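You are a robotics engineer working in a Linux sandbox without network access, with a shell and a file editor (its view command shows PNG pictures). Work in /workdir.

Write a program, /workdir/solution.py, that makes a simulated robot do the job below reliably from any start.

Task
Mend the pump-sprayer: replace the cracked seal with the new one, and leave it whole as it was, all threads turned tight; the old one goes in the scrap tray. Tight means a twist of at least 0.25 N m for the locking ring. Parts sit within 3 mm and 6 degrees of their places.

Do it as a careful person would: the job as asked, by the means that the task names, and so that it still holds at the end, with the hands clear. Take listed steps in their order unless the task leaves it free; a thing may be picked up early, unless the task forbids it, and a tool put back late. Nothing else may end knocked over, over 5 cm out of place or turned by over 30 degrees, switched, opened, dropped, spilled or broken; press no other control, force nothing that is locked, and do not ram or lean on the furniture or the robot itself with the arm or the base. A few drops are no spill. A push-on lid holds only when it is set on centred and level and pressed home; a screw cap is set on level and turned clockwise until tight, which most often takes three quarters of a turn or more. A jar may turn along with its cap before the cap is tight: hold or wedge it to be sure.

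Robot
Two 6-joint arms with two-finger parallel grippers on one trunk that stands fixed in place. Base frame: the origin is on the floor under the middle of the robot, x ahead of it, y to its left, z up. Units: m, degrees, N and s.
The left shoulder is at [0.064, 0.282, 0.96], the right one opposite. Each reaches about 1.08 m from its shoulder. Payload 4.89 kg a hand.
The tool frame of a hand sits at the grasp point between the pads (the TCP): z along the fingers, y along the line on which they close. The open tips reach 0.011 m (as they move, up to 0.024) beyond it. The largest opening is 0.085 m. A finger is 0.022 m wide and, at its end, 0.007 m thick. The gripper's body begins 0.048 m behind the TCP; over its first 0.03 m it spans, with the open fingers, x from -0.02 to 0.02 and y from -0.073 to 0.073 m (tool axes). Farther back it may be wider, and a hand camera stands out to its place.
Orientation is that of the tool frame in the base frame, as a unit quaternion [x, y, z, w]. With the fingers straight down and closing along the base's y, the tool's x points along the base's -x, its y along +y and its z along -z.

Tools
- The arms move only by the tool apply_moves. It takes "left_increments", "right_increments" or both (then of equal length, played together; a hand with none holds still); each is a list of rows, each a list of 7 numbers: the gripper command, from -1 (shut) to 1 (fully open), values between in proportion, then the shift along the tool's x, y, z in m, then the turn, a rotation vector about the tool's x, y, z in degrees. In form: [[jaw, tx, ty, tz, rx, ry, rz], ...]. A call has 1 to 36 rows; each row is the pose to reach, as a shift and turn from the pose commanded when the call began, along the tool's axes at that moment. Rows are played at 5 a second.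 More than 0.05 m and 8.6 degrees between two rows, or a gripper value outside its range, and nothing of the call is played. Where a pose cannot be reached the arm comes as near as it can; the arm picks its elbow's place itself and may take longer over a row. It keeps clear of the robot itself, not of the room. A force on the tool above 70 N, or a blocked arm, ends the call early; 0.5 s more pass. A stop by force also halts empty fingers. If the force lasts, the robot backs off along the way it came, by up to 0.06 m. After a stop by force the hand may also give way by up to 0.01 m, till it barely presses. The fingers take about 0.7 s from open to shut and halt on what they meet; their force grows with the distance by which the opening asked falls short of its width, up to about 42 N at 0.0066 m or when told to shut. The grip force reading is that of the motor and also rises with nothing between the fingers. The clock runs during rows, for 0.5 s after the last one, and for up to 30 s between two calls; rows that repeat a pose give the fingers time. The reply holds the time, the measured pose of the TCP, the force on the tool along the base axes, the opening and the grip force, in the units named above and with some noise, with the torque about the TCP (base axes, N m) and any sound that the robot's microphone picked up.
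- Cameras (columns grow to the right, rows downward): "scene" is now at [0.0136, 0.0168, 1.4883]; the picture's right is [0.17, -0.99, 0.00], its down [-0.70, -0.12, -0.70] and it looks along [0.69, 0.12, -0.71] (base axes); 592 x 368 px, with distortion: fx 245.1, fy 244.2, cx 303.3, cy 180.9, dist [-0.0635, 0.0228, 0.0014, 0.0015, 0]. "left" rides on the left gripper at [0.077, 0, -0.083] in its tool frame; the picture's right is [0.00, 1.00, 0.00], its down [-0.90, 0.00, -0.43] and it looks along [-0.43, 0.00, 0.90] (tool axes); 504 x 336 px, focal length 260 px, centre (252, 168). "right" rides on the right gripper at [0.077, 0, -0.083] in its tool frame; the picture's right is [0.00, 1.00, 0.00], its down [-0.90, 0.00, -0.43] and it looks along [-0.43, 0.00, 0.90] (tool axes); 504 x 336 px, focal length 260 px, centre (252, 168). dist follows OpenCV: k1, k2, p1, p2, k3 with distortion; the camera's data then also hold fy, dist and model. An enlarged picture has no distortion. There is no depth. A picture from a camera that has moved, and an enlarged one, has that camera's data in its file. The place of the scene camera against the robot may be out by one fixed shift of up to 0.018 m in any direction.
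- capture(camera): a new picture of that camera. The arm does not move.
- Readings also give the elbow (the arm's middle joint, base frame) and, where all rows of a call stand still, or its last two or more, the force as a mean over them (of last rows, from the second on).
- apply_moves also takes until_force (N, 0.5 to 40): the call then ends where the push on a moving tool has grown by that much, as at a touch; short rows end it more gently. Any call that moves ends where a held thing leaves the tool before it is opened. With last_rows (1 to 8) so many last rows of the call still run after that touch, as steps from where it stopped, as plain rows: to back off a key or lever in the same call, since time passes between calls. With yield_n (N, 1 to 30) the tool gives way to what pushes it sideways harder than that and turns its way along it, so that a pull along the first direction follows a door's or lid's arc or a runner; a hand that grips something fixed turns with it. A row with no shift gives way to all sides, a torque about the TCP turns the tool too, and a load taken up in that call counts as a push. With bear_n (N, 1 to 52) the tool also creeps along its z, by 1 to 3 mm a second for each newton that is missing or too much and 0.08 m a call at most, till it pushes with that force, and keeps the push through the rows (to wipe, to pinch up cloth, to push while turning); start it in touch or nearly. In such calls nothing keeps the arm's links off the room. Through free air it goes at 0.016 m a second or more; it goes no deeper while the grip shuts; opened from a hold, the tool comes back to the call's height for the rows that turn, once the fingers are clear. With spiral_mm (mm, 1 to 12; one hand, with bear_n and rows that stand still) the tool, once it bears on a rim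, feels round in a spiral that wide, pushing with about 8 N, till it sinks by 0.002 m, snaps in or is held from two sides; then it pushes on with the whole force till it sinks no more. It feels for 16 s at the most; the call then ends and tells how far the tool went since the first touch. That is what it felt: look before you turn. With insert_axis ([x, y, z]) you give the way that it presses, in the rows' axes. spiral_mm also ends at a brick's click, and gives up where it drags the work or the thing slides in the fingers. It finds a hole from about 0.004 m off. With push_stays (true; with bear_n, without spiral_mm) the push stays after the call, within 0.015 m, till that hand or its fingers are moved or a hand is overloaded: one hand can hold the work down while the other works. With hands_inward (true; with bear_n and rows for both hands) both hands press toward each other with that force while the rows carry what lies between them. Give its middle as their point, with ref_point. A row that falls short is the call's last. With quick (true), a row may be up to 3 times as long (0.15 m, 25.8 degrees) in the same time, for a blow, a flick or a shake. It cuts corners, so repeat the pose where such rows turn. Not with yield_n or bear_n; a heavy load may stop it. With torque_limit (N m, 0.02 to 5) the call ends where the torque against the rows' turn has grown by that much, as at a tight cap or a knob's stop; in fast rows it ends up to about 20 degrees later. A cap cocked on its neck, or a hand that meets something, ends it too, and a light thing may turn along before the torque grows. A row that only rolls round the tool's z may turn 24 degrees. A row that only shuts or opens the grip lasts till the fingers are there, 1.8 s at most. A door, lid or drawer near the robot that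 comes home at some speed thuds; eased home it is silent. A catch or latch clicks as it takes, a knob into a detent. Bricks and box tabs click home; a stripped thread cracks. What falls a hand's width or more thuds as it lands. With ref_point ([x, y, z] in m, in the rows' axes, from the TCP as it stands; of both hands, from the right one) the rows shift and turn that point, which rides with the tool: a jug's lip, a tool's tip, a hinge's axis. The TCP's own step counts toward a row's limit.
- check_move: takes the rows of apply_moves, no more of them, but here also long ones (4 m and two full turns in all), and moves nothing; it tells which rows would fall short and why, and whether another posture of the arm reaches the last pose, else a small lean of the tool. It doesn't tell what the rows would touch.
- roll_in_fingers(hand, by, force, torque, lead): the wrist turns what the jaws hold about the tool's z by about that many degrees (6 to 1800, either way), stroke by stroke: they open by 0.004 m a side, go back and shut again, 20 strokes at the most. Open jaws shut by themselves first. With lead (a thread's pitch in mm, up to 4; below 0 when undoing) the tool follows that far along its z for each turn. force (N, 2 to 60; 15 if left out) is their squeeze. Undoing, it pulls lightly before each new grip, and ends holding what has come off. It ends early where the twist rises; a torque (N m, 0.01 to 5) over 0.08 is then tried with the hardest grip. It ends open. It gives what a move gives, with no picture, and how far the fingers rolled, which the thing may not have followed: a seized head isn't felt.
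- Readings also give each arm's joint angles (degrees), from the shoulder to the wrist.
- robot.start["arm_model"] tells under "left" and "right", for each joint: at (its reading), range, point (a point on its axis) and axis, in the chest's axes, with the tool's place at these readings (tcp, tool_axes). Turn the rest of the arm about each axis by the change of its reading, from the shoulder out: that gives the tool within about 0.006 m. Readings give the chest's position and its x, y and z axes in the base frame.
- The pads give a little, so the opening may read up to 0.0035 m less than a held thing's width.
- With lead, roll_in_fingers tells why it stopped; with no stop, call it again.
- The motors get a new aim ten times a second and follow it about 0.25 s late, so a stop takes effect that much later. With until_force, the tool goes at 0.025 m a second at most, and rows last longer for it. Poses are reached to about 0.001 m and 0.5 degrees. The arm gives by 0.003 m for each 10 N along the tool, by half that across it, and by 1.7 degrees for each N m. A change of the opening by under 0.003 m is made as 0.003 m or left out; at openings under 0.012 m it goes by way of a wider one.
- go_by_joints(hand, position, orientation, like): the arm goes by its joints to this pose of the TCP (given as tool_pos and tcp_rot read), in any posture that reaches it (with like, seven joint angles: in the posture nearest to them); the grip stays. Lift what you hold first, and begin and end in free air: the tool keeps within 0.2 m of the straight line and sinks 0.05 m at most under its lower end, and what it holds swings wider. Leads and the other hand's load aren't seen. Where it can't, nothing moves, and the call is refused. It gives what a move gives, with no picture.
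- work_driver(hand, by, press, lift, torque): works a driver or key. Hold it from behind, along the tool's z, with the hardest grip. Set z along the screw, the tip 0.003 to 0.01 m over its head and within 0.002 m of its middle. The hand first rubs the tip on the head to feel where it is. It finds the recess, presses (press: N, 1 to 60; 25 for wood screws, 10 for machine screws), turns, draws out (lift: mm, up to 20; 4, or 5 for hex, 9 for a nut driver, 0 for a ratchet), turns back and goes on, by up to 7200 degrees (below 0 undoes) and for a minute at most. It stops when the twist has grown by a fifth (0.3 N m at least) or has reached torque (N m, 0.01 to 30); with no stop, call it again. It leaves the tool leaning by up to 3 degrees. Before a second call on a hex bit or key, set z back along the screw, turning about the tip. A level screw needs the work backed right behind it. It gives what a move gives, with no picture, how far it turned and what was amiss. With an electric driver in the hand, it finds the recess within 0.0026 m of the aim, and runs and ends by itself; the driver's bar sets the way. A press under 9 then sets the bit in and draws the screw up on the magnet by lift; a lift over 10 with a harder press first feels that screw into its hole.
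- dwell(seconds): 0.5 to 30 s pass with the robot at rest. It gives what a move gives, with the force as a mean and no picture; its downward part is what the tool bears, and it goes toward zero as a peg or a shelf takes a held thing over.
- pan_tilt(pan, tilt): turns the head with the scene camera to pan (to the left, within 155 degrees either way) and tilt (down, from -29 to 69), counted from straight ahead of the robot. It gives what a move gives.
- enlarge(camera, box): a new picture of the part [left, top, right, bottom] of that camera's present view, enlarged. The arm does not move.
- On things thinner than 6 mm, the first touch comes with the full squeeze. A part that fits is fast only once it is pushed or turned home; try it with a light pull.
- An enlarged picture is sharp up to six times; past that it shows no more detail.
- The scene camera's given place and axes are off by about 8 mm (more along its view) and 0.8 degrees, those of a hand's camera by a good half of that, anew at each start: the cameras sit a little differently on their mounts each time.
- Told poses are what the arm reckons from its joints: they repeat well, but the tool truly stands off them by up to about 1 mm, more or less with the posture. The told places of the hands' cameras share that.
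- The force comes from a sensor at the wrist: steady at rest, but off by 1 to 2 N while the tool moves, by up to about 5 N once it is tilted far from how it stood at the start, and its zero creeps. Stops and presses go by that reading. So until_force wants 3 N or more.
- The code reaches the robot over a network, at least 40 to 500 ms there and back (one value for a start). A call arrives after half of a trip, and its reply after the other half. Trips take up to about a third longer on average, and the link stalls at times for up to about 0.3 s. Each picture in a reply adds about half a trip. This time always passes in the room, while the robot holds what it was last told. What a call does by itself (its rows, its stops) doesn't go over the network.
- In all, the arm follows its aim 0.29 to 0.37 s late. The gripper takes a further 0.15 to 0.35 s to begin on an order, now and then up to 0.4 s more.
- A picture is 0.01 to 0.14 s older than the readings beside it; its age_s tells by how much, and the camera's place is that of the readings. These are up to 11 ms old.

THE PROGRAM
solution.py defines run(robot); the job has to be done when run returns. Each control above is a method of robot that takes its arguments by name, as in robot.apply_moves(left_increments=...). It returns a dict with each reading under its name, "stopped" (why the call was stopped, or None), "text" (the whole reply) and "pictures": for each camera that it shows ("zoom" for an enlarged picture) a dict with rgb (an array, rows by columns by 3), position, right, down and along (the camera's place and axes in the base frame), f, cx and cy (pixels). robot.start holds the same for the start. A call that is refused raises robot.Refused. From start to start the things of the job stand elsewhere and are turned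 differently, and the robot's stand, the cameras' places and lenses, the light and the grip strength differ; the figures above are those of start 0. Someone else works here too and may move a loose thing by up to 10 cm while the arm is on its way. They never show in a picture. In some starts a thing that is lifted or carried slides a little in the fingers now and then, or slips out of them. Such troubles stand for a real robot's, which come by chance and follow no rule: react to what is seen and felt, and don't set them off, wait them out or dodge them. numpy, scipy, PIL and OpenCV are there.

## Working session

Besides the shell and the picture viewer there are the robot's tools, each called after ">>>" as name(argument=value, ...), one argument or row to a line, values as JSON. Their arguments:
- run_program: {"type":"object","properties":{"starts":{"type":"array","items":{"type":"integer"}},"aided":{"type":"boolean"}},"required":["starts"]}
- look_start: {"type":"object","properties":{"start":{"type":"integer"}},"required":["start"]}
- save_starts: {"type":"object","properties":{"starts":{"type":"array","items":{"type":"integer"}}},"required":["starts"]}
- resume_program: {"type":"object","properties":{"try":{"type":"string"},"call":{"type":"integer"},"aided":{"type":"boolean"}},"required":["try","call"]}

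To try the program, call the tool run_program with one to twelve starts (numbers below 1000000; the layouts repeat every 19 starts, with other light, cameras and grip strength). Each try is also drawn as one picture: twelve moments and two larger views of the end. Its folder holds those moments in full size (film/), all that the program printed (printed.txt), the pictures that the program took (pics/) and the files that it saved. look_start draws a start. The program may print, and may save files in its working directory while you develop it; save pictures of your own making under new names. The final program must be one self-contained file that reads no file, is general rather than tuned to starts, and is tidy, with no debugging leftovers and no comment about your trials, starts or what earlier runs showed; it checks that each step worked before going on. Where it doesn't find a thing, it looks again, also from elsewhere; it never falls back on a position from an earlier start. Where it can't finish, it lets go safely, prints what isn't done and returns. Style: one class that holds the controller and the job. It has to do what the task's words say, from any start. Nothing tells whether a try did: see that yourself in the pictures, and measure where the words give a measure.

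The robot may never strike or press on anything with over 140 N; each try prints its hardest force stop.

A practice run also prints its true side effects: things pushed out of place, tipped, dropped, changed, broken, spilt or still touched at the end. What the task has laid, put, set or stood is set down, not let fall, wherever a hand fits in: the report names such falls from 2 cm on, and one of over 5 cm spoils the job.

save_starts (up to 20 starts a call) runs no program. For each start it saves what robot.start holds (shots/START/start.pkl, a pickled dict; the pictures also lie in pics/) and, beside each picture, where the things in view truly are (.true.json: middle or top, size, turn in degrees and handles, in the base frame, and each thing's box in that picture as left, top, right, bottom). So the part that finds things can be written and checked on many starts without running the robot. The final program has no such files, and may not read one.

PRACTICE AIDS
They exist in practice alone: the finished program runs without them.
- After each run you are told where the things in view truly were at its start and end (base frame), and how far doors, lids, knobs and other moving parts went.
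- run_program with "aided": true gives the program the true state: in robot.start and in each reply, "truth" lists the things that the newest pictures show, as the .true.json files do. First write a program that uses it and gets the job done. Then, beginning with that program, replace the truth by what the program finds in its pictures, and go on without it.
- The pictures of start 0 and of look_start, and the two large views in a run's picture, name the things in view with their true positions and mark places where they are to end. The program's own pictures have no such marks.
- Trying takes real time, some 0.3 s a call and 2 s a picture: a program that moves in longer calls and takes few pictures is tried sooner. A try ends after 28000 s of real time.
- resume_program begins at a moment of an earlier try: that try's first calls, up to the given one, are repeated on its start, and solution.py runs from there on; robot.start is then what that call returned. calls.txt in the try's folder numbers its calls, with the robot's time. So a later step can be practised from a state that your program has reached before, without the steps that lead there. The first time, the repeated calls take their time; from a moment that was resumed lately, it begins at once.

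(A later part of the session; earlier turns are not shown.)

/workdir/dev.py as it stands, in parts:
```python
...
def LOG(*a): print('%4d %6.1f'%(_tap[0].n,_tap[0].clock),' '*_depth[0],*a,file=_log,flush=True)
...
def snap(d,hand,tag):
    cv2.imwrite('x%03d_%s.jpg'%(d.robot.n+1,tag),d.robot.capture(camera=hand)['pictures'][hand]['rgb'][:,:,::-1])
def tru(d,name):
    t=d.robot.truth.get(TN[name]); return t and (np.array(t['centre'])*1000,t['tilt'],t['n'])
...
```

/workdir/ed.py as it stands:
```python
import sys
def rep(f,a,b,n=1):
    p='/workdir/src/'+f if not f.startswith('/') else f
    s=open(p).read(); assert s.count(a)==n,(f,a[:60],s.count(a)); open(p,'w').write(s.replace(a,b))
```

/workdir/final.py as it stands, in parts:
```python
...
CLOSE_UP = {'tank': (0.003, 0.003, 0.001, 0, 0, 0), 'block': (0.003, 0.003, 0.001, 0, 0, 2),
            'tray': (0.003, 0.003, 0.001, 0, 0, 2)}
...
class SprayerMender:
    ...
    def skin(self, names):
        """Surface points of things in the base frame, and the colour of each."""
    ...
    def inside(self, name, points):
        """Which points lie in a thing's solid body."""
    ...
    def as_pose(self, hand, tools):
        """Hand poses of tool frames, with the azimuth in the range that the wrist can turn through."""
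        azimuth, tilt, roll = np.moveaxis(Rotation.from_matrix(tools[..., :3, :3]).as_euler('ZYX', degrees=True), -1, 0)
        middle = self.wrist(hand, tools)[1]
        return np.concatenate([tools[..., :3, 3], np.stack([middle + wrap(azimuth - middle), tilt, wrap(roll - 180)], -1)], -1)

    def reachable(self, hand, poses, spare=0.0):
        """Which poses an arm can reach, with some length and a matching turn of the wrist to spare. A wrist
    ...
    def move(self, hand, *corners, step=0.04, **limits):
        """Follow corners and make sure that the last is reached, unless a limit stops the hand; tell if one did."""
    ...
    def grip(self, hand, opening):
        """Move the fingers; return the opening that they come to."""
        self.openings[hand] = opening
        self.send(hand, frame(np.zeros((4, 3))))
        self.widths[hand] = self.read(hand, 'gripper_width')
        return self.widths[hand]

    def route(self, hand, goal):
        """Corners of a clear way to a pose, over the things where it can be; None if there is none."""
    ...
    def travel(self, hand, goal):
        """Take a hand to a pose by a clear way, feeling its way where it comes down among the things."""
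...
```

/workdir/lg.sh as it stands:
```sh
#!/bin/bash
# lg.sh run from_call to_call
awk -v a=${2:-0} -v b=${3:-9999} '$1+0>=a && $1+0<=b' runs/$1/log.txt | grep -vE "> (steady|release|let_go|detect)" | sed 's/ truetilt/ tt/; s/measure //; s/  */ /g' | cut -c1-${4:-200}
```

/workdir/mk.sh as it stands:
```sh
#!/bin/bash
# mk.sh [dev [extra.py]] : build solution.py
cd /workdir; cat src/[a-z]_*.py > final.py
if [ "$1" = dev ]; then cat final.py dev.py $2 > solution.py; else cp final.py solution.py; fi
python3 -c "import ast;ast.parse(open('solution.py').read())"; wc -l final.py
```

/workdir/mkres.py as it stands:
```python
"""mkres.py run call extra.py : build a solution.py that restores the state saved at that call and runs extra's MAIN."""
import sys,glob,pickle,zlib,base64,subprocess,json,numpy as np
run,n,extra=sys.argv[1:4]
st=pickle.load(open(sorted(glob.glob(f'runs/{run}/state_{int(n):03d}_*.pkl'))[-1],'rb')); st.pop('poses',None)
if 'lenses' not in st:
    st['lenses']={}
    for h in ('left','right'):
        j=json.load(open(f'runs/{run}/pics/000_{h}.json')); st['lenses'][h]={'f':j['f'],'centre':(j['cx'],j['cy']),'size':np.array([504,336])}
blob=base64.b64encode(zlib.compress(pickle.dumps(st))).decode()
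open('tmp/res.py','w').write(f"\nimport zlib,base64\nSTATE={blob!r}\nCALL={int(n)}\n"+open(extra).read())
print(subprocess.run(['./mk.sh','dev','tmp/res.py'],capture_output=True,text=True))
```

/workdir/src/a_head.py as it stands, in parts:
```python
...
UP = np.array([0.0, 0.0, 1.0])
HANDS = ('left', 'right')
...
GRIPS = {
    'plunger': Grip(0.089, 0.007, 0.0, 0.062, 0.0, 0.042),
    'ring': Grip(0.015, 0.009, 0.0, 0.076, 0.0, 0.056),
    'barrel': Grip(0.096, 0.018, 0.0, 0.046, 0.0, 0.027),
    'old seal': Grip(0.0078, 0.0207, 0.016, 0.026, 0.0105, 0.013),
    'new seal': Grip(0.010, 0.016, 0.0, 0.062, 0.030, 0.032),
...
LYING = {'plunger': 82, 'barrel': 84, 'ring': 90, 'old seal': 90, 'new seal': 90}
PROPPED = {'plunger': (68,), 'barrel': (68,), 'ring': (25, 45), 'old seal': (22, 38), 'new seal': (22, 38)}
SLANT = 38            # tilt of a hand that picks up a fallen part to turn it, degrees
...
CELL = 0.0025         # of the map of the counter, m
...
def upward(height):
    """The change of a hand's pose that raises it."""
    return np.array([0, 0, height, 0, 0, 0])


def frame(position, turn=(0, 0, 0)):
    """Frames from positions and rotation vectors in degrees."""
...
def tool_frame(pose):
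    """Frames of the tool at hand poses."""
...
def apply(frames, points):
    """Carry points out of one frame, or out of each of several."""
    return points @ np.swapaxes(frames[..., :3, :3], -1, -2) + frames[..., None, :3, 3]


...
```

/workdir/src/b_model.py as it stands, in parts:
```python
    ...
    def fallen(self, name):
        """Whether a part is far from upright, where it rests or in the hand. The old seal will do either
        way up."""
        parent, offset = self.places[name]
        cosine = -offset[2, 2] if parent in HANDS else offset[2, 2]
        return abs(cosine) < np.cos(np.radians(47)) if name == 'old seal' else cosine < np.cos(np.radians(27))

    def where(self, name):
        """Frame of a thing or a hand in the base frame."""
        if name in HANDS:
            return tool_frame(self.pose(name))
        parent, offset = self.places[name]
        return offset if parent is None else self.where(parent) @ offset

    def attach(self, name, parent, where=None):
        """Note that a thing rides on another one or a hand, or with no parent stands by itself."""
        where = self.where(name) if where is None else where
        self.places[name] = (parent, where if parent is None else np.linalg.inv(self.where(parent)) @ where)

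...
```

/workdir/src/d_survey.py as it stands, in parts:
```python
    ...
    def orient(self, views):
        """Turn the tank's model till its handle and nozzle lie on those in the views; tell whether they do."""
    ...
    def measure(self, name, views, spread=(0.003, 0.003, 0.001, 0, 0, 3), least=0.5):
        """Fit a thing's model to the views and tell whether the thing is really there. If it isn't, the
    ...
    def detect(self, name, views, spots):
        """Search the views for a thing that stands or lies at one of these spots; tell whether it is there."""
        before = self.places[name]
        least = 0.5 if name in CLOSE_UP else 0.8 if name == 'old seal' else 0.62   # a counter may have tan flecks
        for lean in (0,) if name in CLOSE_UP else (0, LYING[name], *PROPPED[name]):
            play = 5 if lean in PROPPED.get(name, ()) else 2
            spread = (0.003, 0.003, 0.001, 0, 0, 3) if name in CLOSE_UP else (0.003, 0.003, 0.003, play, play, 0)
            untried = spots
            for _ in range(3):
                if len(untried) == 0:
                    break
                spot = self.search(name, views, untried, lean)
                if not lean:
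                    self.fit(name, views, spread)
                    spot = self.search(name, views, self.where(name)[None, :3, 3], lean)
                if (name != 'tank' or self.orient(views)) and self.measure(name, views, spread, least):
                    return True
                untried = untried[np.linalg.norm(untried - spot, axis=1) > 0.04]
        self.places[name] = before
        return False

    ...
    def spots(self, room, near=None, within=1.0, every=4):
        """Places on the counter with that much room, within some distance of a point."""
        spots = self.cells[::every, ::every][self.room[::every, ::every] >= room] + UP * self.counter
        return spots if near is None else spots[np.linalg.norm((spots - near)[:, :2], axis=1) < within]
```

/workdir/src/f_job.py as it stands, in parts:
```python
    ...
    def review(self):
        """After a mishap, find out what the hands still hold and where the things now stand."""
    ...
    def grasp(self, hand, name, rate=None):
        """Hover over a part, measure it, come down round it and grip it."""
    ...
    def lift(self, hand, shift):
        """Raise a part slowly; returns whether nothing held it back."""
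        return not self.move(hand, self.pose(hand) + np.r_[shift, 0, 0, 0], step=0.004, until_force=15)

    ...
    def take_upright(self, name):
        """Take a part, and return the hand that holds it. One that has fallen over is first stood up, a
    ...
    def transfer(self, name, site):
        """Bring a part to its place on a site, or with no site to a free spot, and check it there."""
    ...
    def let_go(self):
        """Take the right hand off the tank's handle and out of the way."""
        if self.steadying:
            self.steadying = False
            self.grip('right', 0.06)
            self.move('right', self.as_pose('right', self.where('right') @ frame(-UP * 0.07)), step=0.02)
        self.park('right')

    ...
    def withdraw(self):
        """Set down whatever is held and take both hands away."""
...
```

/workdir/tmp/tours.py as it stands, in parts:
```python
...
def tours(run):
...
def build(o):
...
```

```bash
cd /workdir && ./lg.sh 086_start474 179 260 190 | grep -vE "FAIL|tank on|tray on" | head -70; ls runs/086_start474/*.jpg | tail -22 | tr '\n' ' '
```

```text
 179 659.6 old seal on None: ok e0.81 c0.82 at [389. 119.6 921.1] lean 45.7 moved [-0.5 4.7 0.8] err [ 1.6 -0.9 -5.1] tt 47 
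 179 659.6 travel left [ 360. 420. 1300. 180. 0. 0.]
 180 678.5 ring on None: ok e0.70 c0.80 at [520.3 64.5 910.7] lean 2.8 moved [-0.6 1.3 0.5] err [ 0.9 -0.3 0.7] tt 0 
 180 678.5 block on None: ok e0.74 c0.94 at [462.2 221.3 910. ] lean 0.0 moved [ 0. 0.2 -0.3] err [ 0.2 0.3 -0. ] tt 0 
 180 678.5 new seal on None: ok e0.77 c0.96 at [ 530. -143.2 912.1] lean 2.1 moved [0.2 0.7 1.9] err [-0. -0.5 2.1] tt 0 
 180 678.5 > make_room
 180 678.5 > take_upright old seal
 180 678.5 > take old seal
 180 678.5 > grasp left old seal
 180 678.5 travel left [371.5 81.8 984.8 147.5 -5.1 -45.5]
 182 710.1 guarded left free short [-0.3 0.2 0.8] z 985.6 F [ 1.9 2.1 -0.8]
 183 710.1 old seal on None: ok e0.76 c0.90 at [389.9 120.6 925.7] lean 45.8 moved [0.9 1.1 3.6] err [ 2.6 0.1 -0.4] tt 47 
 185 717.1 guarded left free short [-0.2 0.2 0.3] z 957.2 F [ 1.3 1.6 -0.8]
 186 717.1 old seal on None: ok e0.78 c0.88 at [389.9 120.3 924.9] lean 45.9 moved [ 0.1 -0.3 -0.8] err [ 2.8 -0.3 -1.2] tt 47 
 188 722.4 grip left 0.0105 -> 0.0135 N 7.8 F [ 1.2 2.1 -1.1]
 188 722.4 lift [0.0, 0.0, 30.0]
 189 725.5 guarded left free short [ 0. -0.1 0.6] z 986.8 F [ 1.6 2.1 -1.9]
 190 725.5 old seal on left: ok e0.86 c0.95 at [390.4 118.5 956.5] lean 46.2 moved [ 0.5 -1.7 1. ] err [ 0.7 -0.3 -0.6] tt 44 rel [ -0.8 -16.5 26.5] w 13.5 N 8.2
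 190 725.5 > set_down left old seal tray
 190 725.5 travel left [378.3 79.5 970.6 100.2 4.7 -0.2]
 192 740.6 guarded left free short [ 0.2 -0.3 0.1] z 970.7 F [0.2 0.8 0. ]
 194 740.6 old seal on left: ok e0.69 c0.83 at [362.9 74.5 945.3] lean 0.5 moved [0. 0.9 1. ] err [-0.1 0.5 1.3] tt 2 rel [ 0. -16.2 25.5] w 13.2 N 7.2
 196 748.1 guarded left stop short [ 0.5 -0.4 7.9] z 940.5 F [0.3 1.5 0.5]
 197 750.5 grip left 0.026 -> 0.0261 N 0.1 F [0. 1.5 0.1]
 197 750.5 > strip left old seal
 198 754.5 guarded left stop short [ 0.6 0. 29.7] z 938.4 F [0.5 0.9 1.5]
 203 760.7 old seal on tray: ok e0.78 c0.80 at [358.7 96.5 912.9] lean 0.1 moved [ 0. -0.6 -1.4] err [-0.3 -1.5 -1.1] tt 0 rel [-0.1 -0.8 3.1] 
 204 760.7 (array([359., 98., 921.]), 0, 204)
 204 760.7 > withdraw
 204 760.7 travel left [ 360. 420. 1300. 180. 0. 0.]
 205 768.4 END cpu 98 mem 292
runs/086_start474/m177_oldseal_FAIL.jpg runs/086_start474/m177_tank.jpg runs/086_start474/m177_tray.jpg runs/086_start474/m179_oldseal.jpg runs/086_start474/m179_oldseal_FAIL.jpg runs/086_start474/m179_tank.jpg runs/086_start474/m179_tray.jpg runs/086_start474/m180_block.jpg runs/086_start474/m180_newseal.jpg runs/086_start474/m180_newseal_FAIL.jpg runs/086_start474/m180_ring.jpg runs/086_start474/m180_ring_FAIL.jpg runs/086_start474/m180_tank.jpg runs/086_start474/m180_tray.jpg runs/086_start474/m183_oldseal.jpg runs/086_start474/m186_oldseal.jpg runs/086_start474/m190_oldseal.jpg runs/086_start474/m193_tray.jpg runs/086_start474/m194_oldseal.jpg runs/086_start474/m203_oldseal.jpg runs/086_start474/m203_tray.jpg runs/086_start474/x204_end.jpg 
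```

```bash
cd /workdir && cat tmp/tours.py; head -30 tmp/bench.py; ls runs/085_start474/pics | grep -E "left.png|right.png" | tr '\n' ' '; cat runs/085_start474/pics/193_left.json
```

```text
"""Collect tours from run logs: (run, first call, [(call, hand)], held part, true tank frame)."""
import sys,re,glob,pickle; sys.path.insert(0,'/workdir')
from rv import *
def nums(t): return np.array(re.findall(r'-?\d+\.?\d*',t),float)
def tours(run):
    kinds={int(l.split()[0]):l.split()[3] for l in open(f'{run}/calls.txt')}
    L=open(f'{run}/log.txt').read().split('\n'); out=[]; cur=None; held=None; w=.085; placed={}
    for i,l in enumerate(L):
        t=l.split()
        if len(t)<3 or not t[0].isdigit(): continue
        n=int(t[0])
        m=re.search(r'measure (.*?) on left: ok.*rel \[(.*?)\] w ([\d.]+)',l)
        if m: held=(m[1],nums(m[2])/1000); w=float(m[3])/1000
        if t[2]=='>' and t[3] in('release','transfer'): held=None
        m=re.match(r'.*travel (left|right) \[(.*?)\]',l)
        if m:
            g=nums(m[2])
            if 1215<g[2]<1280 and n>40:
                c=min(k for k in kinds if k>n and kinds[k] in('capture','enlarge'))
                if cur is None or cur['hand']!=m[1]: cur=dict(run=run,n=n,hand=m[1],calls=[],held=held,w=w,i=i); out.append(cur)
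                cur['calls'].append(c)
            else: cur=None
    for o in out:
        nxt=[re.search(r'at \[(.*?)\]',l)[1] for l in L[o['i']:] if 'measure tank on None: ok' in l][:2]
        o['true']=nums(nxt[-1])/1000 if nxt else None
        if run.endswith('082_start449'): o['true']=np.array([.768,.0574,.91])
    return [o for o in out if o['true'] is not None]
def build(o):
    s=RV(o['run'],o['n']); s.steadying=False
    if o['held']:
        s.places[o['held'][0]]=('left',frame(o['held'][1],(180,0,0)))
    s.W={'left':o['w'] if o['held'] else .085,'right':.085}
    s.poses[OTHER[o['hand']]]=np.array([0.36,ARM_BASES[OTHER[o['hand']]][1],1.3,180,0,0])
    V=[s.view(o['hand'],c) for c in o['calls']]
    s.poses[o['hand']]=s.as_pose(o['hand'],V[-1]['tool'])
    return s,V
if __name__=='__main__':
    A=[]
    for r in sorted(glob.glob('/workdir/runs/0[5-9]*')):
        if glob.glob(r+'/state_03*.pkl'):
            try: A+=tours(r)
            except Exception as e: print(r,repr(e))
    pickle.dump(A,open('/workdir/tmp/tours.pkl','wb'))
    for o in A:
        s=RV(o['run'],o['n']); print(o['run'][-12:],o['n'],o['hand'][0],len(o['calls']),o['held'] and o['held'][0],len(s.group('tank'))-1,end=' | ')
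import sys; sys.path.insert(0,'/workdir/tmp')
from tours import *
import time
from multiprocessing import Pool
cv2.setNumThreads(1)
A=pickle.load(open('/workdir/tmp/tours.pkl','rb')); pick={}
for o in A:
    if '/072_' in o['run'] or '061_start422' in o['run']: continue
    s=RV(o['run'],o['n']); k=len(s.group('tank'))-1
    if o['held'] and s.places[o['held'][0]][0]=='tank': k-=1
    if '/073_' in o['run'] and k>1: continue
    key=(o['run'],o['hand'],min(k,2) if k<3 else 3)
    if key not in pick or len(o['calls'])>len(pick[key]['calls']): pick[key]=dict(o,k=k)
P=[o for o in pick.values() if o['k']<3]+[o for o in pick.values() if o['k']>=3][::3]
def one(o):
    s,V=build(o); res=[]; rng=np.random.default_rng(o['n']); t=time.process_time()
    for k,excl in ((2,0),(len(V),0),(2,1),(len(V),1)):
        if k==2 and res and len(V)==2 and len(res)%2: res.append(res[-1]); continue
        prior=o['true']+heading(rng.uniform(0,360))*.08
        s.places['tank']=(None,frame(prior,UP*rng.uniform(0,360)))
        sp=s.spots(CELL,prior,.16+.05*(k-2))
        if excl: sp=sp[np.linalg.norm((sp-o['true'])[:,:2],axis=1)>.08]
        ok=s.detect('tank',V[:k],sp); e=np.linalg.norm((s.where('tank')[:3,3]-o['true'])[:2])
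        res.append('-' if not ok else 'Y' if e<.008 else 'X')
    return '%s:%d%s k%d %s'%(o['run'][-12:].replace('_start','_'),o['n'],o['hand'][0],o['k'],''.join(res)),res,time.process_time()-t
if __name__=='__main__':
    with Pool(2) as p: R=p.map(one,P,1)
    print(' | '.join(r[0] for r in R if r[1][:2]!=['Y','Y'] or 'X' in r[1]))
    print(len(R),'two views',sum(r[1][0]=='Y' for r in R),'all views',sum(r[1][1]=='Y' for r in R),'false',sum(r[1].count('X') for r in R),'cpu',np.mean([r[2] for r in R]))
000_left.png 000_right.png 008_right.png 010_right.png 013_right.png 015_right.png 019_right.png 021_right.png 025_left.png 028_left.png 030_left.png 033_left.png 036_left.png 038_left.png 062_right.png 066_right.png 150_left.png 193_left.png 195_left.png 197_left.png 199_left.png 201_left.png 203_left.png 207_left.png 209_left.png 211_left.png 214_left.png 216_left.png 218_left.png 222_right.png 224_right.png 226_right.png 228_right.png 231_right.png 233_right.png 236_left.png 239_left.png 241_left.png 243_left.png 245_left.png 247_left.png 251_left.png 253_left.png 255_left.png 257_left.png 259_left.png 262_left.png 265_right.png 267_right.png 269_right.png 271_right.png 274_right.png 276_right.png 279_left.png 281_left.png 283_left.png 286_left.png 288_left.png 290_left.png 293_left.png 295_left.png 297_left.png 300_left.png 302_left.png 304_left.png 307_right.png 309_right.png 312_right.png 314_right.png 316_right.png 318_right.png 321_left.png 324_left.png 326_left.png 328_left.png 330_left.png 332_left.png 335_left.png 337_left.png 339_left.png 342_left.png 344_left.png 346_left.png 349_right.png 351_right.png 353_right.png 356_right.png 358_right.png 360_right.png 363_left.png 365_left.png 367_left.png 369_left.png 371_left.png 374_left.png 377_left.png 379_left.png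 381_left.png 383_left.png 385_left.png 388_left.png 391_right.png 393_right.png 395_right.png 397_right.png 399_right.png 401_right.png {"position": [0.4954, 0.096, 1.3535], "right": [0.5979, 0.8016, 0.0021], "down": [0.7228, -0.5402, 0.4309], "along": [0.3466, -0.2561, -0.9024], "f": 259.5, "cx": 252.0, "cy": 168.0, "age_s": 0.038}
```

```bash
cd /workdir && cat > tmp/p.py <<'EOF'
from ed import rep
rep('a_head.py',"""PROPPED = {'plunger': (68,), 'barrel': (68,), 'ring': (25, 45), 'old seal': (22, 38), 'new seal': (22, 38)}""",
"""PROPPED = {'plunger': (68,), 'barrel': (68,), 'ring': (25, 45), 'old seal': (25, 45), 'new seal': (25, 45)}""")
rep('b_model.py','''        """Whether a part is far from upright, where it rests or in the hand. The old seal will do either
        way up."""
        parent, offset = self.places[name]
        cosine = -offset[2, 2] if parent in HANDS else offset[2, 2]
        return abs(cosine) < np.cos(np.radians(47)) if name == 'old seal' else cosine < np.cos(np.radians(27))
''','''        """Whether a part is far from upright, where it rests or in the hand. The old seal will do
        any way in which it can be held by its wall."""
        parent, offset = self.places[name]
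        if name == 'old seal':
            return self.widths[parent] > 0.02 if parent in HANDS else abs(offset[2, 2]) < np.cos(np.radians(58))
        return (-offset[2, 2] if parent in HANDS else offset[2, 2]) < np.cos(np.radians(27))
''')
EOF
PYTHONPATH=.:$PYTHONPATH python3 tmp/p.py && ./mk.sh dev && cat rv.py | head -40 && cat > tmp/b3.py <<'EOF'
import sys; sys.path.insert(0,'/workdir/tmp')
from tours import *
import time
from multiprocessing import Pool
cv2.setNumThreads(1)
P=[o for o in tours('/workdir/runs/085_start474') if o['n']>150]
def one(o):
    s,V=build(o); s.attach('old seal',None,frame((.4,.11,1))); res=''; t=time.process_time(); es=[]
    for k in (2,4,len(V)):
        s.attach('old seal',None,frame((.4,.11,1)))
        ok=s.detect('old seal',V[:k],s.spots(CELL,np.array([.4,.11,.91]),.16)); T=s.where('old seal')
        e=np.linalg.norm(T[:3,3]+T[:3,2]*.007-(.385,.116,.931))
        res+='-' if not ok else 'Y' if e<.004 else 'x' if e<.01 else 'X'
        if ok: es.append('%.0f/%.0f'%(e*1000,np.degrees(np.arccos(T[2,2]))))
    return '%d%s %s %s %.0fs'%(o['n'],o['hand'][0],res,' '.join(es),time.process_time()-t)
if __name__=='__main__':
    with Pool(2) as p: print('\n'.join(p.map(one,P[:10],1)))
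EOF
timeout 560 python3 tmp/b3.py
```

```text
1684 final.py
"""Replay helper: rebuild a controller from a state pickle and views from a run's pictures."""
import json, glob, pickle, numpy as np, cv2
from final import *
np.set_printoptions(precision=1, suppress=True, linewidth=220)
def pic(run,n):
    calls=[int(l.split()[0]) for l in open(f'{run}/calls.txt') if 'capture' in l or 'enlarge' in l]
    fs=sorted((g for g in glob.glob(f'{run}/pics/*.png') if '/000_' not in g),key=lambda g:int(g.split('/')[-1].split('_')[0]))
    f=fs[calls.index(n)]; j=json.load(open(f[:-3]+'json'))
    p={k:np.array(v) if isinstance(v,list) else v for k,v in j.items()}; p['rgb']=cv2.imread(f)[:,:,::-1].copy(); return p
class RV(SprayerMender):
    def __init__(s,run,n):
        f=[g for g in sorted(glob.glob(f'{run}/state_*.pkl'),key=lambda g:int(g.split('state_')[1].split('_')[0])) if int(g.split('state_')[1].split('_')[0])<=n][-1]
        s.shapes={k:s.turned_shape(k) for k in SECTIONS}; s.shapes.update({k:s.box_shape(k) for k in BOXES})
        x,y=np.meshgrid(np.arange(0.1,1.2,CELL),np.arange(-0.7,0.7,CELL),indexing='ij'); s.cells=np.dstack([x,y,0*x])
        s.__dict__.update(pickle.load(open(f,'rb'))); s.room=s.room.astype(float); s.run=run; s.W=dict(s.openings)
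    def pose(s,h): return s.poses[h].copy()
    def read(s,h,n): return s.W[h]
    def view(s,h,n,w=None):
        p=pic(s.run,n); told=frame(p['position']); u,_,v=np.linalg.svd(np.column_stack([p[k] for k in('right','down','along')])); told[:3,:3]=u@v
        s.poses[h]=s.as_pose(h,told@np.linalg.inv(s.brackets[h]))
        if w: s.W[h]=w
        return s.develop(h,p)
    def overlay(s,vw,names,z=1):
        im=cv2.resize(vw['raw'][:,:,::-1],None,fx=z,fy=z,interpolation=cv2.INTER_CUBIC)
        for u in (s.project(vw,s.outline(vw,names)[0])+.5)*z-.5: cv2.circle(im,(int(round(u[0]*4)),int(round(u[1]*4))),4,(255,0,255),-1,cv2.LINE_AA,2)
        return im
157l -YY 1/48 1/49 62s
170l YYY 3/46 2/48 2/49 65s
183r -YY 2/51 1/51 66s
196l XYY 72/91 1/47 1/51 52s
209l YYY 4/47 2/48 2/49 63s
222r -Y- 2/51 74s
235l -YY 1/48 1/49 62s
248l -YY 2/49 1/50 66s
261r -Y- 2/50 73s
274l -YY 1/48 1/50 62s
```

```bash
cd /workdir && ls runs/085_start479/*.pkl | tr '\n' ' '; cat > tmp/x1.py <<'EOF'
def MAIN(d):
    rng=np.random.default_rng(3)
    for k in range(6):
        h=d.take_upright('old seal'); d.let_go()
        T=d.where('tray'); off=[(0.030,0.0),(0,0.026),(-0.034,-0.02),(0.0,-0.052),(0.058,0.01),(-0.02,0.032)][k]
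        p=apply(T,np.array([(*off,0.0)]))[0]
        for _ in range(80):
            tools=tool_frame((0,0,0,rng.uniform(90,220),rng.uniform(-8,8),0)); s=(tools@d.places['old seal'][1])[:3,3]
            tools[:3,3]=np.r_[p[:2],d.counter+0.05]-s; goal=d.as_pose(h,tools)
            if d.reachable(h,goal) and d.route(h,goal): break
        d.travel(h,goal); d.grip(h,0.026); d.readings=d.robot.dwell(seconds=1.5); d.move(h,goal+upward(0.1)); snap(d,'scene','drop')
        print('dropped',tru(d,'old seal')); LOG('DROPPED',tru(d,'old seal'))
        d.review(); d.transfer('old seal','tray'); snap(d,'scene','end'); print(' ->',tru(d,'old seal'),tru(d,'tray'))
    d.withdraw()
EOF
n=$(ls runs/085_start479/state_*transfer.pkl | sed -n 4p | grep -oE "state_[0-9]+" | cut -c7-); echo $n; python3 mkres.py 085_start479 $n tmp/x1.py | cut -c1-200
```

```text
runs/085_start479/state_033_make_room.pkl runs/085_start479/state_061_make_room.pkl runs/085_start479/state_061_transfer.pkl runs/085_start479/state_085_transfer.pkl runs/085_start479/state_129_transfer.pkl runs/085_start479/state_155_transfer.pkl runs/085_start479/state_181_transfer.pkl runs/085_start479/state_204_transfer.pkl runs/085_start479/state_222_transfer.pkl runs/085_start479/state_232_make_room.pkl runs/085_start479/state_293_transfer.pkl runs/085_start479/state_311_put_back.pkl 155
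CompletedProcess(args=['./mk.sh', 'dev', 'tmp/res.py'], returncode=0, stdout='1684 final.py\n', stderr='')
```

>>> resume_program(
  try="085_start479",
  call=155,
  aided=true,
)

```text
start 479: the program ran to its end; ended at 777 s after 58 calls; force stops 0; side effects: ps old seal on the floor; ps old seal was dropped, not set down; picture: runs/087_start479/film.png
truly, at the start (base frame, m): pump sprayer tank middle [0.731, -0.029, 0.985], turned -24.0 degrees; new seal middle [0.703, -0.101, 0.917], turned 157.0 degrees; pump barrel middle [0.728, -0.028, 1.036], turned -24.0 degrees; pump plunger middle [0.728, -0.028, 1.069], turned -24.0 degrees; locking ring middle [0.728, -0.028, 1.061], turned -24.0 degrees; scrap top [0.506, -0.071, 0.914], turned -48.0 degrees; parts block middle [0.532, 0.151, 0.935], turned -45.0 degrees; scrap tray middle [0.506, -0.071, 0.922], turned -48.0 degrees
truly, at the end (base frame, m): pump sprayer tank middle [0.7, 0.091, 0.985], turned -67.0 degrees; new seal middle [0.703, -0.101, 0.917], turned 157.0 degrees; pump barrel middle [0.553, 0.172, 0.967], turned -90.0 degrees; pump plunger middle [0.513, 0.131, 0.964], turned -75.0 degrees; locking ring middle [0.579, 0.034, 0.925], turned 0.0 degrees; cracked seal middle [-0.104, -0.46, 0.022], turned -178.0 degrees; scrap top [0.506, -0.071, 0.914], turned -48.0 degrees; scrap tray middle [0.506, -0.071, 0.922], turned -48.0 degrees; parts block middle [0.532, 0.151, 0.935], turned -45.0 degrees
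dropped (array([ 520.,  -93., 1067.]), 4, 175)
ll last):
  File "solution.py", line 1766, in run
    try: MAIN(d)
         ~~~~^^^
  File "solution.py", line 1786, in MAIN
    d.review(); d.transfer('old seal','tray'); snap(d,'scene','end'); print(' ->',tru(d,'old seal'),tru(d,'tray'))
    ~~~~~~~~^^
  File "solution.py", line 1748, in g
    r=f(s,*a,**k)
  File "solution.py", line 1075, in review
    self.find(name)
    ~~~~~~~~~^^^^^^
  File "solution.py", line 1748, in g
    r=f(s,*a,**k)
  File "solution.py", line 1047, in find
    raise RuntimeError(f'the {name} is nowhere to be seen')
RuntimeError: the old seal is nowhere to be seen
```

```bash
cd /workdir && cat > tmp/x1.py <<'EOF'
def MAIN(d):
    rng=np.random.default_rng(3); wall=GRIPS['old seal']
    d.transfer('old seal','tray')
    for k in range(5):
        GRIPS['old seal']=GRIPS['new seal']
        h='left'; d.grasp(h,'old seal'); d.lift(h,UP*.04); GRIPS['old seal']=wall
        T=d.where('tray'); off=[(0.036,0.0),(0,0.030),(-0.034,0.028),(0.0,0.054),(0,0)][k]
        p=apply(T,np.array([(*off,0.0)]))[0]
        for _ in range(80):
            tools=tool_frame((0,0,0,rng.uniform(90,220),rng.uniform(-8,8) if k<4 else -62,0)); s=(tools@d.places['old seal'][1])[:3,3]
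            tools[:3,3]=np.r_[p[:2],d.counter+0.042]-s; goal=d.as_pose(h,tools)
            if d.reachable(h,goal) and d.route(h,goal): break
        d.travel(h,goal); d.grip(h,0.062); d.readings=d.robot.dwell(seconds=1.5); d.move(h,goal+upward(0.1)); snap(d,'scene','drop')
        print('dropped',tru(d,'old seal')); LOG('DROPPED',tru(d,'old seal'))
        d.review(); d.transfer('old seal','tray'); snap(d,'scene','end'); print(' ->',tru(d,'old seal'),tru(d,'tray'))
    d.withdraw()
EOF
python3 mkres.py 085_start479 155 tmp/x1.py | cut -c1-200
```

```text
CompletedProcess(args=['./mk.sh', 'dev', 'tmp/res.py'], returncode=0, stdout='1684 final.py\n', stderr='')
```

>>> resume_program(
  try="085_start479",
  call=155,
  aided=true,
)

```text
start 479: the program ran to its end; ended at 1899 s after 367 calls; force stops 0; side effects: ps tank is still touched; picture: runs/088_start479/film.png
truly, at the start (base frame, m): pump sprayer tank middle [0.731, -0.029, 0.985], turned -24.0 degrees; new seal middle [0.703, -0.101, 0.917], turned 157.0 degrees; pump barrel middle [0.728, -0.028, 1.036], turned -24.0 degrees; pump plunger middle [0.728, -0.028, 1.069], turned -24.0 degrees; locking ring middle [0.728, -0.028, 1.061], turned -24.0 degrees; scrap top [0.506, -0.071, 0.914], turned -48.0 degrees; parts block middle [0.532, 0.151, 0.935], turned -45.0 degrees; scrap tray middle [0.506, -0.071, 0.922], turned -48.0 degrees
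truly, at the end (base frame, m): pump sprayer tank middle [0.7, 0.091, 0.985], turned -67.0 degrees; new seal middle [0.703, -0.101, 0.917], turned 157.0 degrees; pump barrel middle [0.553, 0.172, 0.967], turned -90.0 degrees; pump plunger middle [0.513, 0.131, 0.964], turned -75.0 degrees; locking ring middle [0.579, 0.034, 0.925], turned 0.0 degrees; cracked seal middle [0.543, -0.029, 0.929], turned 105.0 degrees; scrap top [0.508, -0.071, 0.914], turned -47.0 degrees; scrap tray middle [0.508, -0.071, 0.922], turned -47.0 degrees; parts block middle [0.532, 0.151, 0.935], turned -45.0 degrees; leaflet middle [0.813, 0.199, 1.043], turned -45.0 degrees
truly, parts that move: sink unit cupboard door turns from 0 (shut) to 94 (open) degrees: 0 at the start, 0 to 0 on the way, 0 at the end
dropped (array([ 512., -100.,  924.]), 13, 196)
 -> (array([506., -73., 921.]), 0, 233) (array([506., -72., 922.]), 0, 233)
dropped (array([522., -55., 929.]), 38, 246)
 -> (array([506., -71., 921.]), 0, 282) (array([506., -71., 922.]), 0, 282)
dropped (array([511., -34., 932.]), 52, 296)
Trying again: the right hand cannot get at the old seal.
 -> (array([507., -74., 921.]), 0, 369) (array([508., -72., 922.]), 0, 369)
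dropped (array([543., -29., 929.]), 59, 383)
Trying again: the right hand cannot get at the old seal.
Trying again: the right hand cannot get at the old seal.
Trying again: the right hand cannot get at the old seal.
Trying again: the right hand cannot get at the old seal.
Trying again: the left hand cannot get at the old seal.
Trying again: the left hand cannot get at the old seal.
Traceback (most recent call last):
  File "solution.py", line 1766, in run
    try: MAIN(d)
         ~~~~^^^
  File "solution.py", line 1788, in MAIN
    d.review(); d.transfer('old seal','tray'); snap(d,'scene','end'); print(' ->',tru(d,'old seal'),tru(d,'tray'))
                ~~~~~~~~~~^^^^^^^^^^^^^^^^^^^
  File "solution.py", line 1748, in g
    r=f(s,*a,**k)
  File "solution.py", line 1415, in transfer
    raise RuntimeError(trouble)
RuntimeError: the left hand cannot get at the old seal
```

```bash
cd /workdir && ./lg.sh 088_start479 296 440 170 | grep -E "old seal on (None|left|right): ok|RAISE|grip|> (grasp|make|shift|steady)" | head -40; ls runs/088_start479/*.pkl | tr '\n' ' '; tail -1 runs/088_start479/log.txt
```

```text
 319 926.9 old seal on None: ok e0.81 c0.89 at [497.1 124.7 909.2] lean 0.3 moved [ 0.9 2.1 -0.9] err [-13.8 158.7 -15.8] tt 52 
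 320 940.6 > grasp right old seal
 320 940.6 RAISE grasp RuntimeError('the right hand cannot get at the old seal')
 320 940.6 RAISE take RuntimeError('the right hand cannot get at the old seal')
 320 940.6 RAISE take_upright RuntimeError('the right hand cannot get at the old seal')
 345 1086.0 old seal on None: ok e0.81 c0.74 at [516.4 -30.6 925.8] lean 52.0 moved [-2.1 0.9 4.2] err [ 1.5 -0.5 -1.9] tt 52 
 346 1112.5 > make_room
 346 1112.5 > grasp left old seal
 349 1139.1 old seal on None: ok e0.75 c0.70 at [517.2 -29.2 928.2] lean 51.5 moved [0.8 1.4 2.4] err [2.2 1. 0.6] tt 52 
 352 1144.5 old seal on None: ok e0.68 c0.68 at [517.7 -29.1 927.9] lean 51.9 moved [ 0.5 0.1 -0.3] err [2.7 1.2 0.2] tt 52 
 354 1148.7 grip left 0.0105 -> 0.0127 N 9.3 F [-2.5 -2. -0.9]
 356 1151.6 old seal on left: ok e0.78 c0.85 at [520.2 -29.3 959.7] lean 52.6 moved [ 2.4 -0.5 1.2] err [ 3. 0. -0.] tt 52 rel [ -2.3 -15.4 28.5] w 12.7 N 8.8
 359 1155.3 old seal on left: ok e0.81 c0.94 at [530.7 -65.9 945.1] lean 1.0 moved [-0.2 -0.1 1. ] err [ 1.8 0.2 -1.9] tt 1 rel [ -2.1 -15.4 27.5] w 12.7 N 8.6
 362 1162.8 grip left 0.026 -> 0.0264 N 0.1 F [-0.5 -1. 0.1]
 369 1171.7 > grasp left old seal
 376 1184.1 grip left 0.03 -> 0.0319 N 7.8 F [-1.7 -0.8 3.6]
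 380 1202.2 grip left 0.062 -> 0.0629 N 0.1 F [-0.4 -0.8 0.2]
 402 1274.2 old seal on None: ok e0.88 c0.92 at [539.3 -33.5 922.6] lean 57.0 moved [-2.2 -4.7 0.9] err [ 0.9 -0.9 -2.6] tt 59 
 403 1287.5 > grasp right old seal
 403 1287.5 RAISE grasp RuntimeError('the right hand cannot get at the old seal')
 403 1287.5 RAISE take RuntimeError('the right hand cannot get at the old seal')
 403 1287.5 RAISE take_upright RuntimeError('the right hand cannot get at the old seal')
 422 1369.8 old seal on None: ok e0.89 c0.95 at [539.5 -33.4 922.6] lean 57.9 moved [-3. -4.6 0.9] err [ 1. -0.6 -2.7] tt 59 
 423 1383.2 > make_room
 423 1383.2 > grasp right old seal
 423 1383.2 RAISE grasp RuntimeError('the right hand cannot get at the old seal')
 423 1383.2 RAISE take RuntimeError('the right hand cannot get at the old seal')
 423 1383.2 RAISE take_upright RuntimeError('the right hand cannot get at the old seal')
 440 1451.3 old seal on None: ok e0.90 c0.91 at [539.5 -33.7 921.6] lean 56.9 moved [-3.5 -3.8 -0.1] err [ 1. -0.9 -3.6] tt 59 
runs/088_start479/state_156_transfer.pkl runs/088_start479/state_209_transfer.pkl runs/088_start479/state_259_transfer.pkl runs/088_start479/state_320_transfer.pkl runs/088_start479/state_346_make_room.pkl runs/088_start479/state_403_transfer.pkl runs/088_start479/state_423_make_room.pkl runs/088_start479/state_441_make_room.pkl runs/088_start479/state_459_make_room.pkl runs/088_start479/state_481_make_room.pkl runs/088_start479/state_511_make_room.pkl  522 1898.7  END cpu 671 mem 308
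```

```bash
cd /workdir && cat > tmp/p.py <<'EOF'
from ed import rep
rep('d_survey.py',"""                if (name != 'tank' or self.orient(views)) and self.measure(name, views, spread, least):
                    return True
""","""                if ((name != 'tank' or self.orient(views)) and self.measure(name, views, spread, least)
                        and (name in CLOSE_UP or self.inside('block', self.skin([name])[0]).mean() < 0.1)):
                    return True
""")
EOF
PYTHONPATH=.:$PYTHONPATH python3 tmp/p.py && ./mk.sh dev && grep -n "def detect" -A24 final.py
```

```text
1685 final.py
613:    def detect(self, name, views, spots):
614-        """Search the views for a thing that stands or lies at one of these spots; tell whether it is there."""
615-        before = self.places[name]
616-        least = 0.5 if name in CLOSE_UP else 0.8 if name == 'old seal' else 0.62   # a counter may have tan flecks
617-        for lean in (0,) if name in CLOSE_UP else (0, LYING[name], *PROPPED[name]):
618-            play = 5 if lean in PROPPED.get(name, ()) else 2
619-            spread = (0.003, 0.003, 0.001, 0, 0, 3) if name in CLOSE_UP else (0.003, 0.003, 0.003, play, play, 0)
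620-            untried = spots
621-            for _ in range(3):
622-                if len(untried) == 0:
623-                    break
624-                spot = self.search(name, views, untried, lean)
625-                if not lean:
626-                    self.fit(name, views, spread)
627-                    spot = self.search(name, views, self.where(name)[None, :3, 3], lean)
628-                if ((name != 'tank' or self.orient(views)) and self.measure(name, views, spread, least)
629-                        and (name in CLOSE_UP or self.inside('block', self.skin([name])[0]).mean() < 0.1)):
630-                    return True
631-                untried = untried[np.linalg.norm(untried - spot, axis=1) > 0.04]
632-        self.places[name] = before
633-        return False
634-
635-    # ------------------------------------------------------------------ calibration and the map
636-
637-    def calibrate(self, hand, views, doubt):
```

```bash
cd /workdir && ./mk.sh && cmp solution.py final.py && (python3 -m pyflakes solution.py 2>&1 | head); awk 'length>125' solution.py | wc -l; grep -nE "open\(|pickle|truth|imwrite|LOG" solution.py | head; cp -r src tmp/src_089
```

```text
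1685 final.py
python3.13: No module named pyflakes
1
```

>>> run_program(
  starts=[493,494,495,496,497,498,499,500,501],
)

```text
start 493: the program ran to its end; ended at 846 s after 321 calls; force stops 0; side effects: none; picture: runs/089_start493/film.png
truly, at the start (base frame, m): pump sprayer tank middle [0.669, -0.018, 0.985], turned -79.0 degrees; new seal middle [0.53, -0.143, 0.917], turned 132.0 degrees; pump barrel middle [0.668, -0.014, 1.036], turned -79.0 degrees; pump plunger middle [0.668, -0.014, 1.069], turned -79.0 degrees; locking ring middle [0.668, -0.014, 1.061], turned -79.0 degrees; scrap top [0.358, 0.098, 0.914], turned -20.0 degrees; parts block middle [0.462, 0.221, 0.935], turned -45.0 degrees; scrap tray middle [0.358, 0.098, 0.922], turned -20.0 degrees; leaflet middle [0.717, 0.257, 1.043], turned -43.0 degrees
truly, at the end (base frame, m): pump sprayer tank middle [0.67, -0.017, 0.985], turned -82.0 degrees; pump barrel middle [0.669, -0.013, 1.036], turned -129.0 degrees; pump plunger middle [0.67, -0.013, 1.069], turned -78.0 degrees; locking ring middle [0.669, -0.013, 1.061], turned -1.0 degrees; cracked seal middle [0.359, 0.095, 0.921], turned -95.0 degrees; scrap top [0.356, 0.1, 0.914], turned -20.0 degrees; parts block middle [0.462, 0.221, 0.935], turned -45.0 degrees
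truly, parts that move: sink unit cupboard door turns from 0 (shut) to 94 (open) degrees: 0 at the start, 0 to 0 on the way, 0 at the end
The sprayer has its new seal and is whole again; the old seal is in the tray.

start 494: the program ran to its end; ended at 953 s after 327 calls; force stops 0; side effects: none; picture: runs/089_start494/film.png
truly, at the start (base frame, m): pump sprayer tank middle [0.627, 0.055, 0.985], turned -60.0 degrees; new seal middle [0.535, 0.038, 0.917], turned 116.0 degrees; pump barrel middle [0.625, 0.058, 1.036], turned -60.0 degrees; pump plunger middle [0.625, 0.058, 1.069], turned -60.0 degrees; locking ring middle [0.625, 0.058, 1.061], turned -60.0 degrees; scrap top [0.411, 0.131, 0.914], turned -67.0 degrees; scrap tray middle [0.411, 0.131, 0.922], turned -67.0 degrees; parts block middle [0.497, 0.257, 0.935], turned -45.0 degrees
truly, at the end (base frame, m): pump sprayer tank middle [0.627, 0.054, 0.985], turned -56.0 degrees; pump barrel middle [0.624, 0.058, 1.036], turned -23.0 degrees; pump plunger middle [0.625, 0.058, 1.069], turned -61.0 degrees; locking ring middle [0.625, 0.057, 1.061], turned 128.0 degrees; cracked seal middle [0.407, 0.132, 0.921], turned -50.0 degrees; scrap top [0.412, 0.13, 0.914], turned -67.0 degrees; parts block middle [0.497, 0.257, 0.935], turned -45.0 degrees
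truly, parts that move: sink unit cupboard door turns from 0 (shut) to 94 (open) degrees: 0 at the start, 0 to 0 on the way, 0 at the end
The sprayer has its new seal and is whole again; the old seal is in the tray.

start 495: the program ran to its end; ended at 819 s after 318 calls; force stops 0; side effects: none; picture: runs/089_start495/film.png
truly, at the start (base frame, m): pump sprayer tank middle [0.679, -0.061, 0.985], turned -70.0 degrees; new seal middle [0.557, -0.116, 0.917], turned 121.0 degrees; pump barrel middle [0.678, -0.057, 1.036], turned -70.0 degrees; pump plunger middle [0.678, -0.057, 1.069], turned -70.0 degrees; locking ring middle [0.678, -0.057, 1.061], turned -70.0 degrees; scrap top [0.434, 0.041, 0.914], turned -69.0 degrees; scrap tray middle [0.434, 0.041, 0.922], turned -69.0 degrees; parts block middle [0.532, 0.151, 0.935], turned -45.0 degrees
truly, at the end (base frame, m): pump sprayer tank middle [0.679, -0.061, 0.985], turned -69.0 degrees; pump barrel middle [0.679, -0.058, 1.036], turned -25.0 degrees; pump plunger middle [0.678, -0.058, 1.069], turned -71.0 degrees; locking ring middle [0.678, -0.058, 1.061], turned -93.0 degrees; cracked seal middle [0.433, 0.04, 0.921], turned -54.0 degrees; scrap top [0.439, 0.037, 0.914], turned -69.0 degrees
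truly, parts that move: sink unit cupboard door turns from 0 (shut) to 94 (open) degrees: 0 at the start, 0 to 0 on the way, 0 at the end
The sprayer has its new seal and is whole again; the old seal is in the tray.

start 496: the program ran to its end; ended at 867 s after 322 calls; force stops 0; side effects: none; picture: runs/089_start496/film.png
truly, at the start (base frame, m): pump sprayer tank middle [0.659, 0.006, 0.985], turned 0.0 degrees; new seal middle [0.568, -0.039, 0.917], turned 171.0 degrees; pump barrel middle [0.655, 0.006, 1.036], turned 0.0 degrees; pump plunger middle [0.655, 0.006, 1.069], turned 0.0 degrees; locking ring middle [0.655, 0.006, 1.061], turned 0.0 degrees; scrap top [0.41, 0.115, 0.914], turned -56.0 degrees; scrap tray middle [0.41, 0.115, 0.922], turned -56.0 degrees; parts block middle [0.497, 0.257, 0.935], turned -45.0 degrees
truly, at the end (base frame, m): pump sprayer tank middle [0.659, 0.005, 0.985], turned 0.0 degrees; pump barrel middle [0.655, 0.005, 1.036], turned -32.0 degrees; pump plunger middle [0.656, 0.005, 1.069], turned 2.0 degrees; locking ring middle [0.655, 0.005, 1.061], turned 71.0 degrees; cracked seal middle [0.413, 0.11, 0.921], turned -72.0 degrees; scrap top [0.409, 0.114, 0.914], turned -56.0 degrees; parts block middle [0.497, 0.257, 0.935], turned -45.0 degrees
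truly, parts that move: sink unit cupboard door turns from 0 (shut) to 94 (open) degrees: 0 at the start, 0 to 0 on the way, 0 at the end
The sprayer has its new seal and is whole again; the old seal is in the tray.

start 497: the program ran to its end; ended at 230 s after 75 calls; force stops 0; side effects: none; picture: runs/089_start497/film.png
truly, at the start (base frame, m): pump sprayer tank middle [0.624, -0.054, 0.985], turned 14.0 degrees; new seal middle [0.649, -0.105, 0.92], turned 150.0 degrees; pump barrel middle [0.621, -0.055, 1.036], turned 14.0 degrees; pump plunger middle [0.62, -0.054, 1.069], turned 17.0 degrees; locking ring middle [0.621, -0.055, 1.061], turned 14.0 degrees; scrap top [0.4, 0.054, 0.914], turned -28.0 degrees; scrap tray middle [0.4, 0.054, 0.922], turned -28.0 degrees; parts block middle [0.497, 0.186, 0.935], turned -45.0 degrees
truly, at the end (base frame, m): pump sprayer tank middle [0.624, -0.053, 0.985], turned 15.0 degrees; new seal middle [0.649, -0.105, 0.921], turned 150.0 degrees; pump barrel middle [0.62, -0.054, 1.036], turned 15.0 degrees; pump plunger middle [0.62, -0.054, 1.069], turned 17.0 degrees; locking ring middle [0.62, -0.054, 1.061], turned 15.0 degrees; scrap top [0.4, 0.054, 0.914], turned -28.0 degrees
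Stopped: the new seal is stuck in the tank's wall, so the sprayer is left unopened. Not done: plunger to the block, ring to the counter, barrel to the block, old seal to the tray, new seal to the tank, barrel to the tank, ring to the tank, plunger to the tank.

start 498: the program ran to its end; ended at 830 s after 327 calls; force stops 0; side effects: none; picture: runs/089_start498/film.png
truly, at the start (base frame, m): pump sprayer tank middle [0.731, -0.029, 0.985], turned -24.0 degrees; new seal middle [0.703, -0.101, 0.917], turned 157.0 degrees; pump barrel middle [0.728, -0.028, 1.036], turned -24.0 degrees; pump plunger middle [0.728, -0.028, 1.069], turned -24.0 degrees; locking ring middle [0.728, -0.028, 1.061], turned -24.0 degrees; scrap top [0.506, -0.071, 0.914], turned -48.0 degrees; parts block middle [0.532, 0.151, 0.935], turned -45.0 degrees; scrap tray middle [0.506, -0.071, 0.922], turned -48.0 degrees; leaflet middle [0.813, 0.199, 1.043], turned -45.0 degrees
truly, at the end (base frame, m): pump sprayer tank middle [0.729, -0.031, 0.985], turned -23.0 degrees; pump barrel middle [0.725, -0.03, 1.036], turned -68.0 degrees; pump plunger middle [0.725, -0.03, 1.069], turned -23.0 degrees; locking ring middle [0.725, -0.029, 1.061], turned 36.0 degrees; cracked seal middle [0.505, -0.072, 0.921], turned -48.0 degrees; scrap top [0.506, -0.071, 0.914], turned -48.0 degrees
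truly, parts that move: sink unit cupboard door turns from 0 (shut) to 94 (open) degrees: 0 at the start, 0 to 0 on the way, 0 at the end
The sprayer has its new seal and is whole again; the old seal is in the tray.

start 499: the program ran to its end; ended at 239 s after 75 calls; force stops 0; side effects: none; picture: runs/089_start499/film.png
truly, at the start (base frame, m): pump sprayer tank middle [0.631, -0.161, 0.985], turned -36.0 degrees; new seal middle [0.637, -0.216, 0.92], turned 99.0 degrees; pump barrel middle [0.628, -0.159, 1.036], turned -36.0 degrees; pump plunger middle [0.628, -0.158, 1.069], turned -36.0 degrees; locking ring middle [0.628, -0.159, 1.061], turned -36.0 degrees; scrap top [0.408, -0.053, 0.914], turned -55.0 degrees; scrap tray middle [0.408, -0.053, 0.922], turned -55.0 degrees; parts block middle [0.497, 0.115, 0.935], turned -45.0 degrees
truly, at the end (base frame, m): pump sprayer tank middle [0.631, -0.161, 0.985], turned -34.0 degrees; new seal middle [0.639, -0.216, 0.921], turned 101.0 degrees; pump barrel middle [0.628, -0.159, 1.036], turned -34.0 degrees; pump plunger middle [0.628, -0.159, 1.069], turned -34.0 degrees; locking ring middle [0.628, -0.159, 1.061], turned -34.0 degrees; scrap top [0.408, -0.053, 0.914], turned -55.0 degrees
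Stopped: the new seal is stuck in the tank's wall, so the sprayer is left unopened. Not done: plunger to the block, ring to the counter, barrel to the block, old seal to the tray, new seal to the tank, barrel to the tank, ring to the tank, plunger to the tank.

start 500: the program ran to its end; ended at 227 s after 75 calls; force stops 0; side effects: none; picture: runs/089_start500/film.png
truly, at the start (base frame, m): pump sprayer tank middle [0.695, -0.052, 0.985], turned -4.0 degrees; new seal middle [0.63, -0.056, 0.919], turned 127.0 degrees; pump barrel middle [0.692, -0.051, 1.036], turned -4.0 degrees; pump plunger middle [0.691, -0.051, 1.069], turned -4.0 degrees; locking ring middle [0.692, -0.051, 1.061], turned -4.0 degrees; scrap top [0.387, 0.073, 0.914], turned -10.0 degrees; parts block middle [0.497, 0.186, 0.935], turned -45.0 degrees; scrap tray middle [0.387, 0.073, 0.922], turned -10.0 degrees; leaflet middle [0.766, 0.236, 1.043], turned -52.0 degrees
truly, at the end (base frame, m): pump sprayer tank middle [0.695, -0.05, 0.985], turned -2.0 degrees; new seal middle [0.633, -0.057, 0.919], turned 124.0 degrees; pump barrel middle [0.691, -0.05, 1.036], turned -2.0 degrees; pump plunger middle [0.691, -0.05, 1.069], turned -2.0 degrees; locking ring middle [0.691, -0.05, 1.061], turned -2.0 degrees; scrap top [0.387, 0.073, 0.914], turned -10.0 degrees
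Stopped: the new seal is stuck in the tank's wall, so the sprayer is left unopened. Not done: plunger to the block, ring to the counter, barrel to the block, old seal to the tray, new seal to the tank, barrel to the tank, ring to the tank, plunger to the tank.

start 501: the program ran to its end; ended at 275 s after 92 calls; force stops 0; side effects: none; picture: runs/089_start501/film.png
truly, at the start (base frame, m): pump sprayer tank middle [0.601, 0.062, 0.986], turned -6.0 degrees; new seal middle [0.536, 0.031, 0.917], turned 132.0 degrees; pump barrel middle [0.598, 0.063, 1.037], turned -6.0 degrees; pump plunger middle [0.6, 0.063, 1.07], turned -5.0 degrees; locking ring middle [0.599, 0.063, 1.062], turned -6.0 degrees; scrap top [0.329, 0.184, 0.914], turned -48.0 degrees; parts block middle [0.426, 0.257, 0.935], turned -45.0 degrees; scrap tray middle [0.329, 0.184, 0.922], turned -48.0 degrees; leaflet middle [0.786, 0.223, 1.043], turned -40.0 degrees
truly, at the end (base frame, m): pump sprayer tank middle [0.598, 0.059, 0.986], turned -5.0 degrees; new seal middle [0.534, 0.028, 0.917], turned 133.0 degrees; pump barrel middle [0.596, 0.059, 1.037], turned -5.0 degrees; pump plunger middle [0.597, 0.06, 1.07], turned -5.0 degrees; locking ring middle [0.597, 0.059, 1.062], turned -5.0 degrees; scrap top [0.329, 0.184, 0.914], turned -48.0 degrees; parts block middle [0.426, 0.257, 0.935], turned -45.0 degrees
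Trying again: the right hand was stopped: stopped in row 7 (right hand): the held thing left the tool; the commanded pose is now the measured one.
Stopped: the new seal is stuck in the tank's wall, so the sprayer is left unopened. Not done: plunger to the block, ring to the counter, barrel to the block, old seal to the tray, new seal to the tank, barrel to the tank, ring to the tank, plunger to the tank.
```

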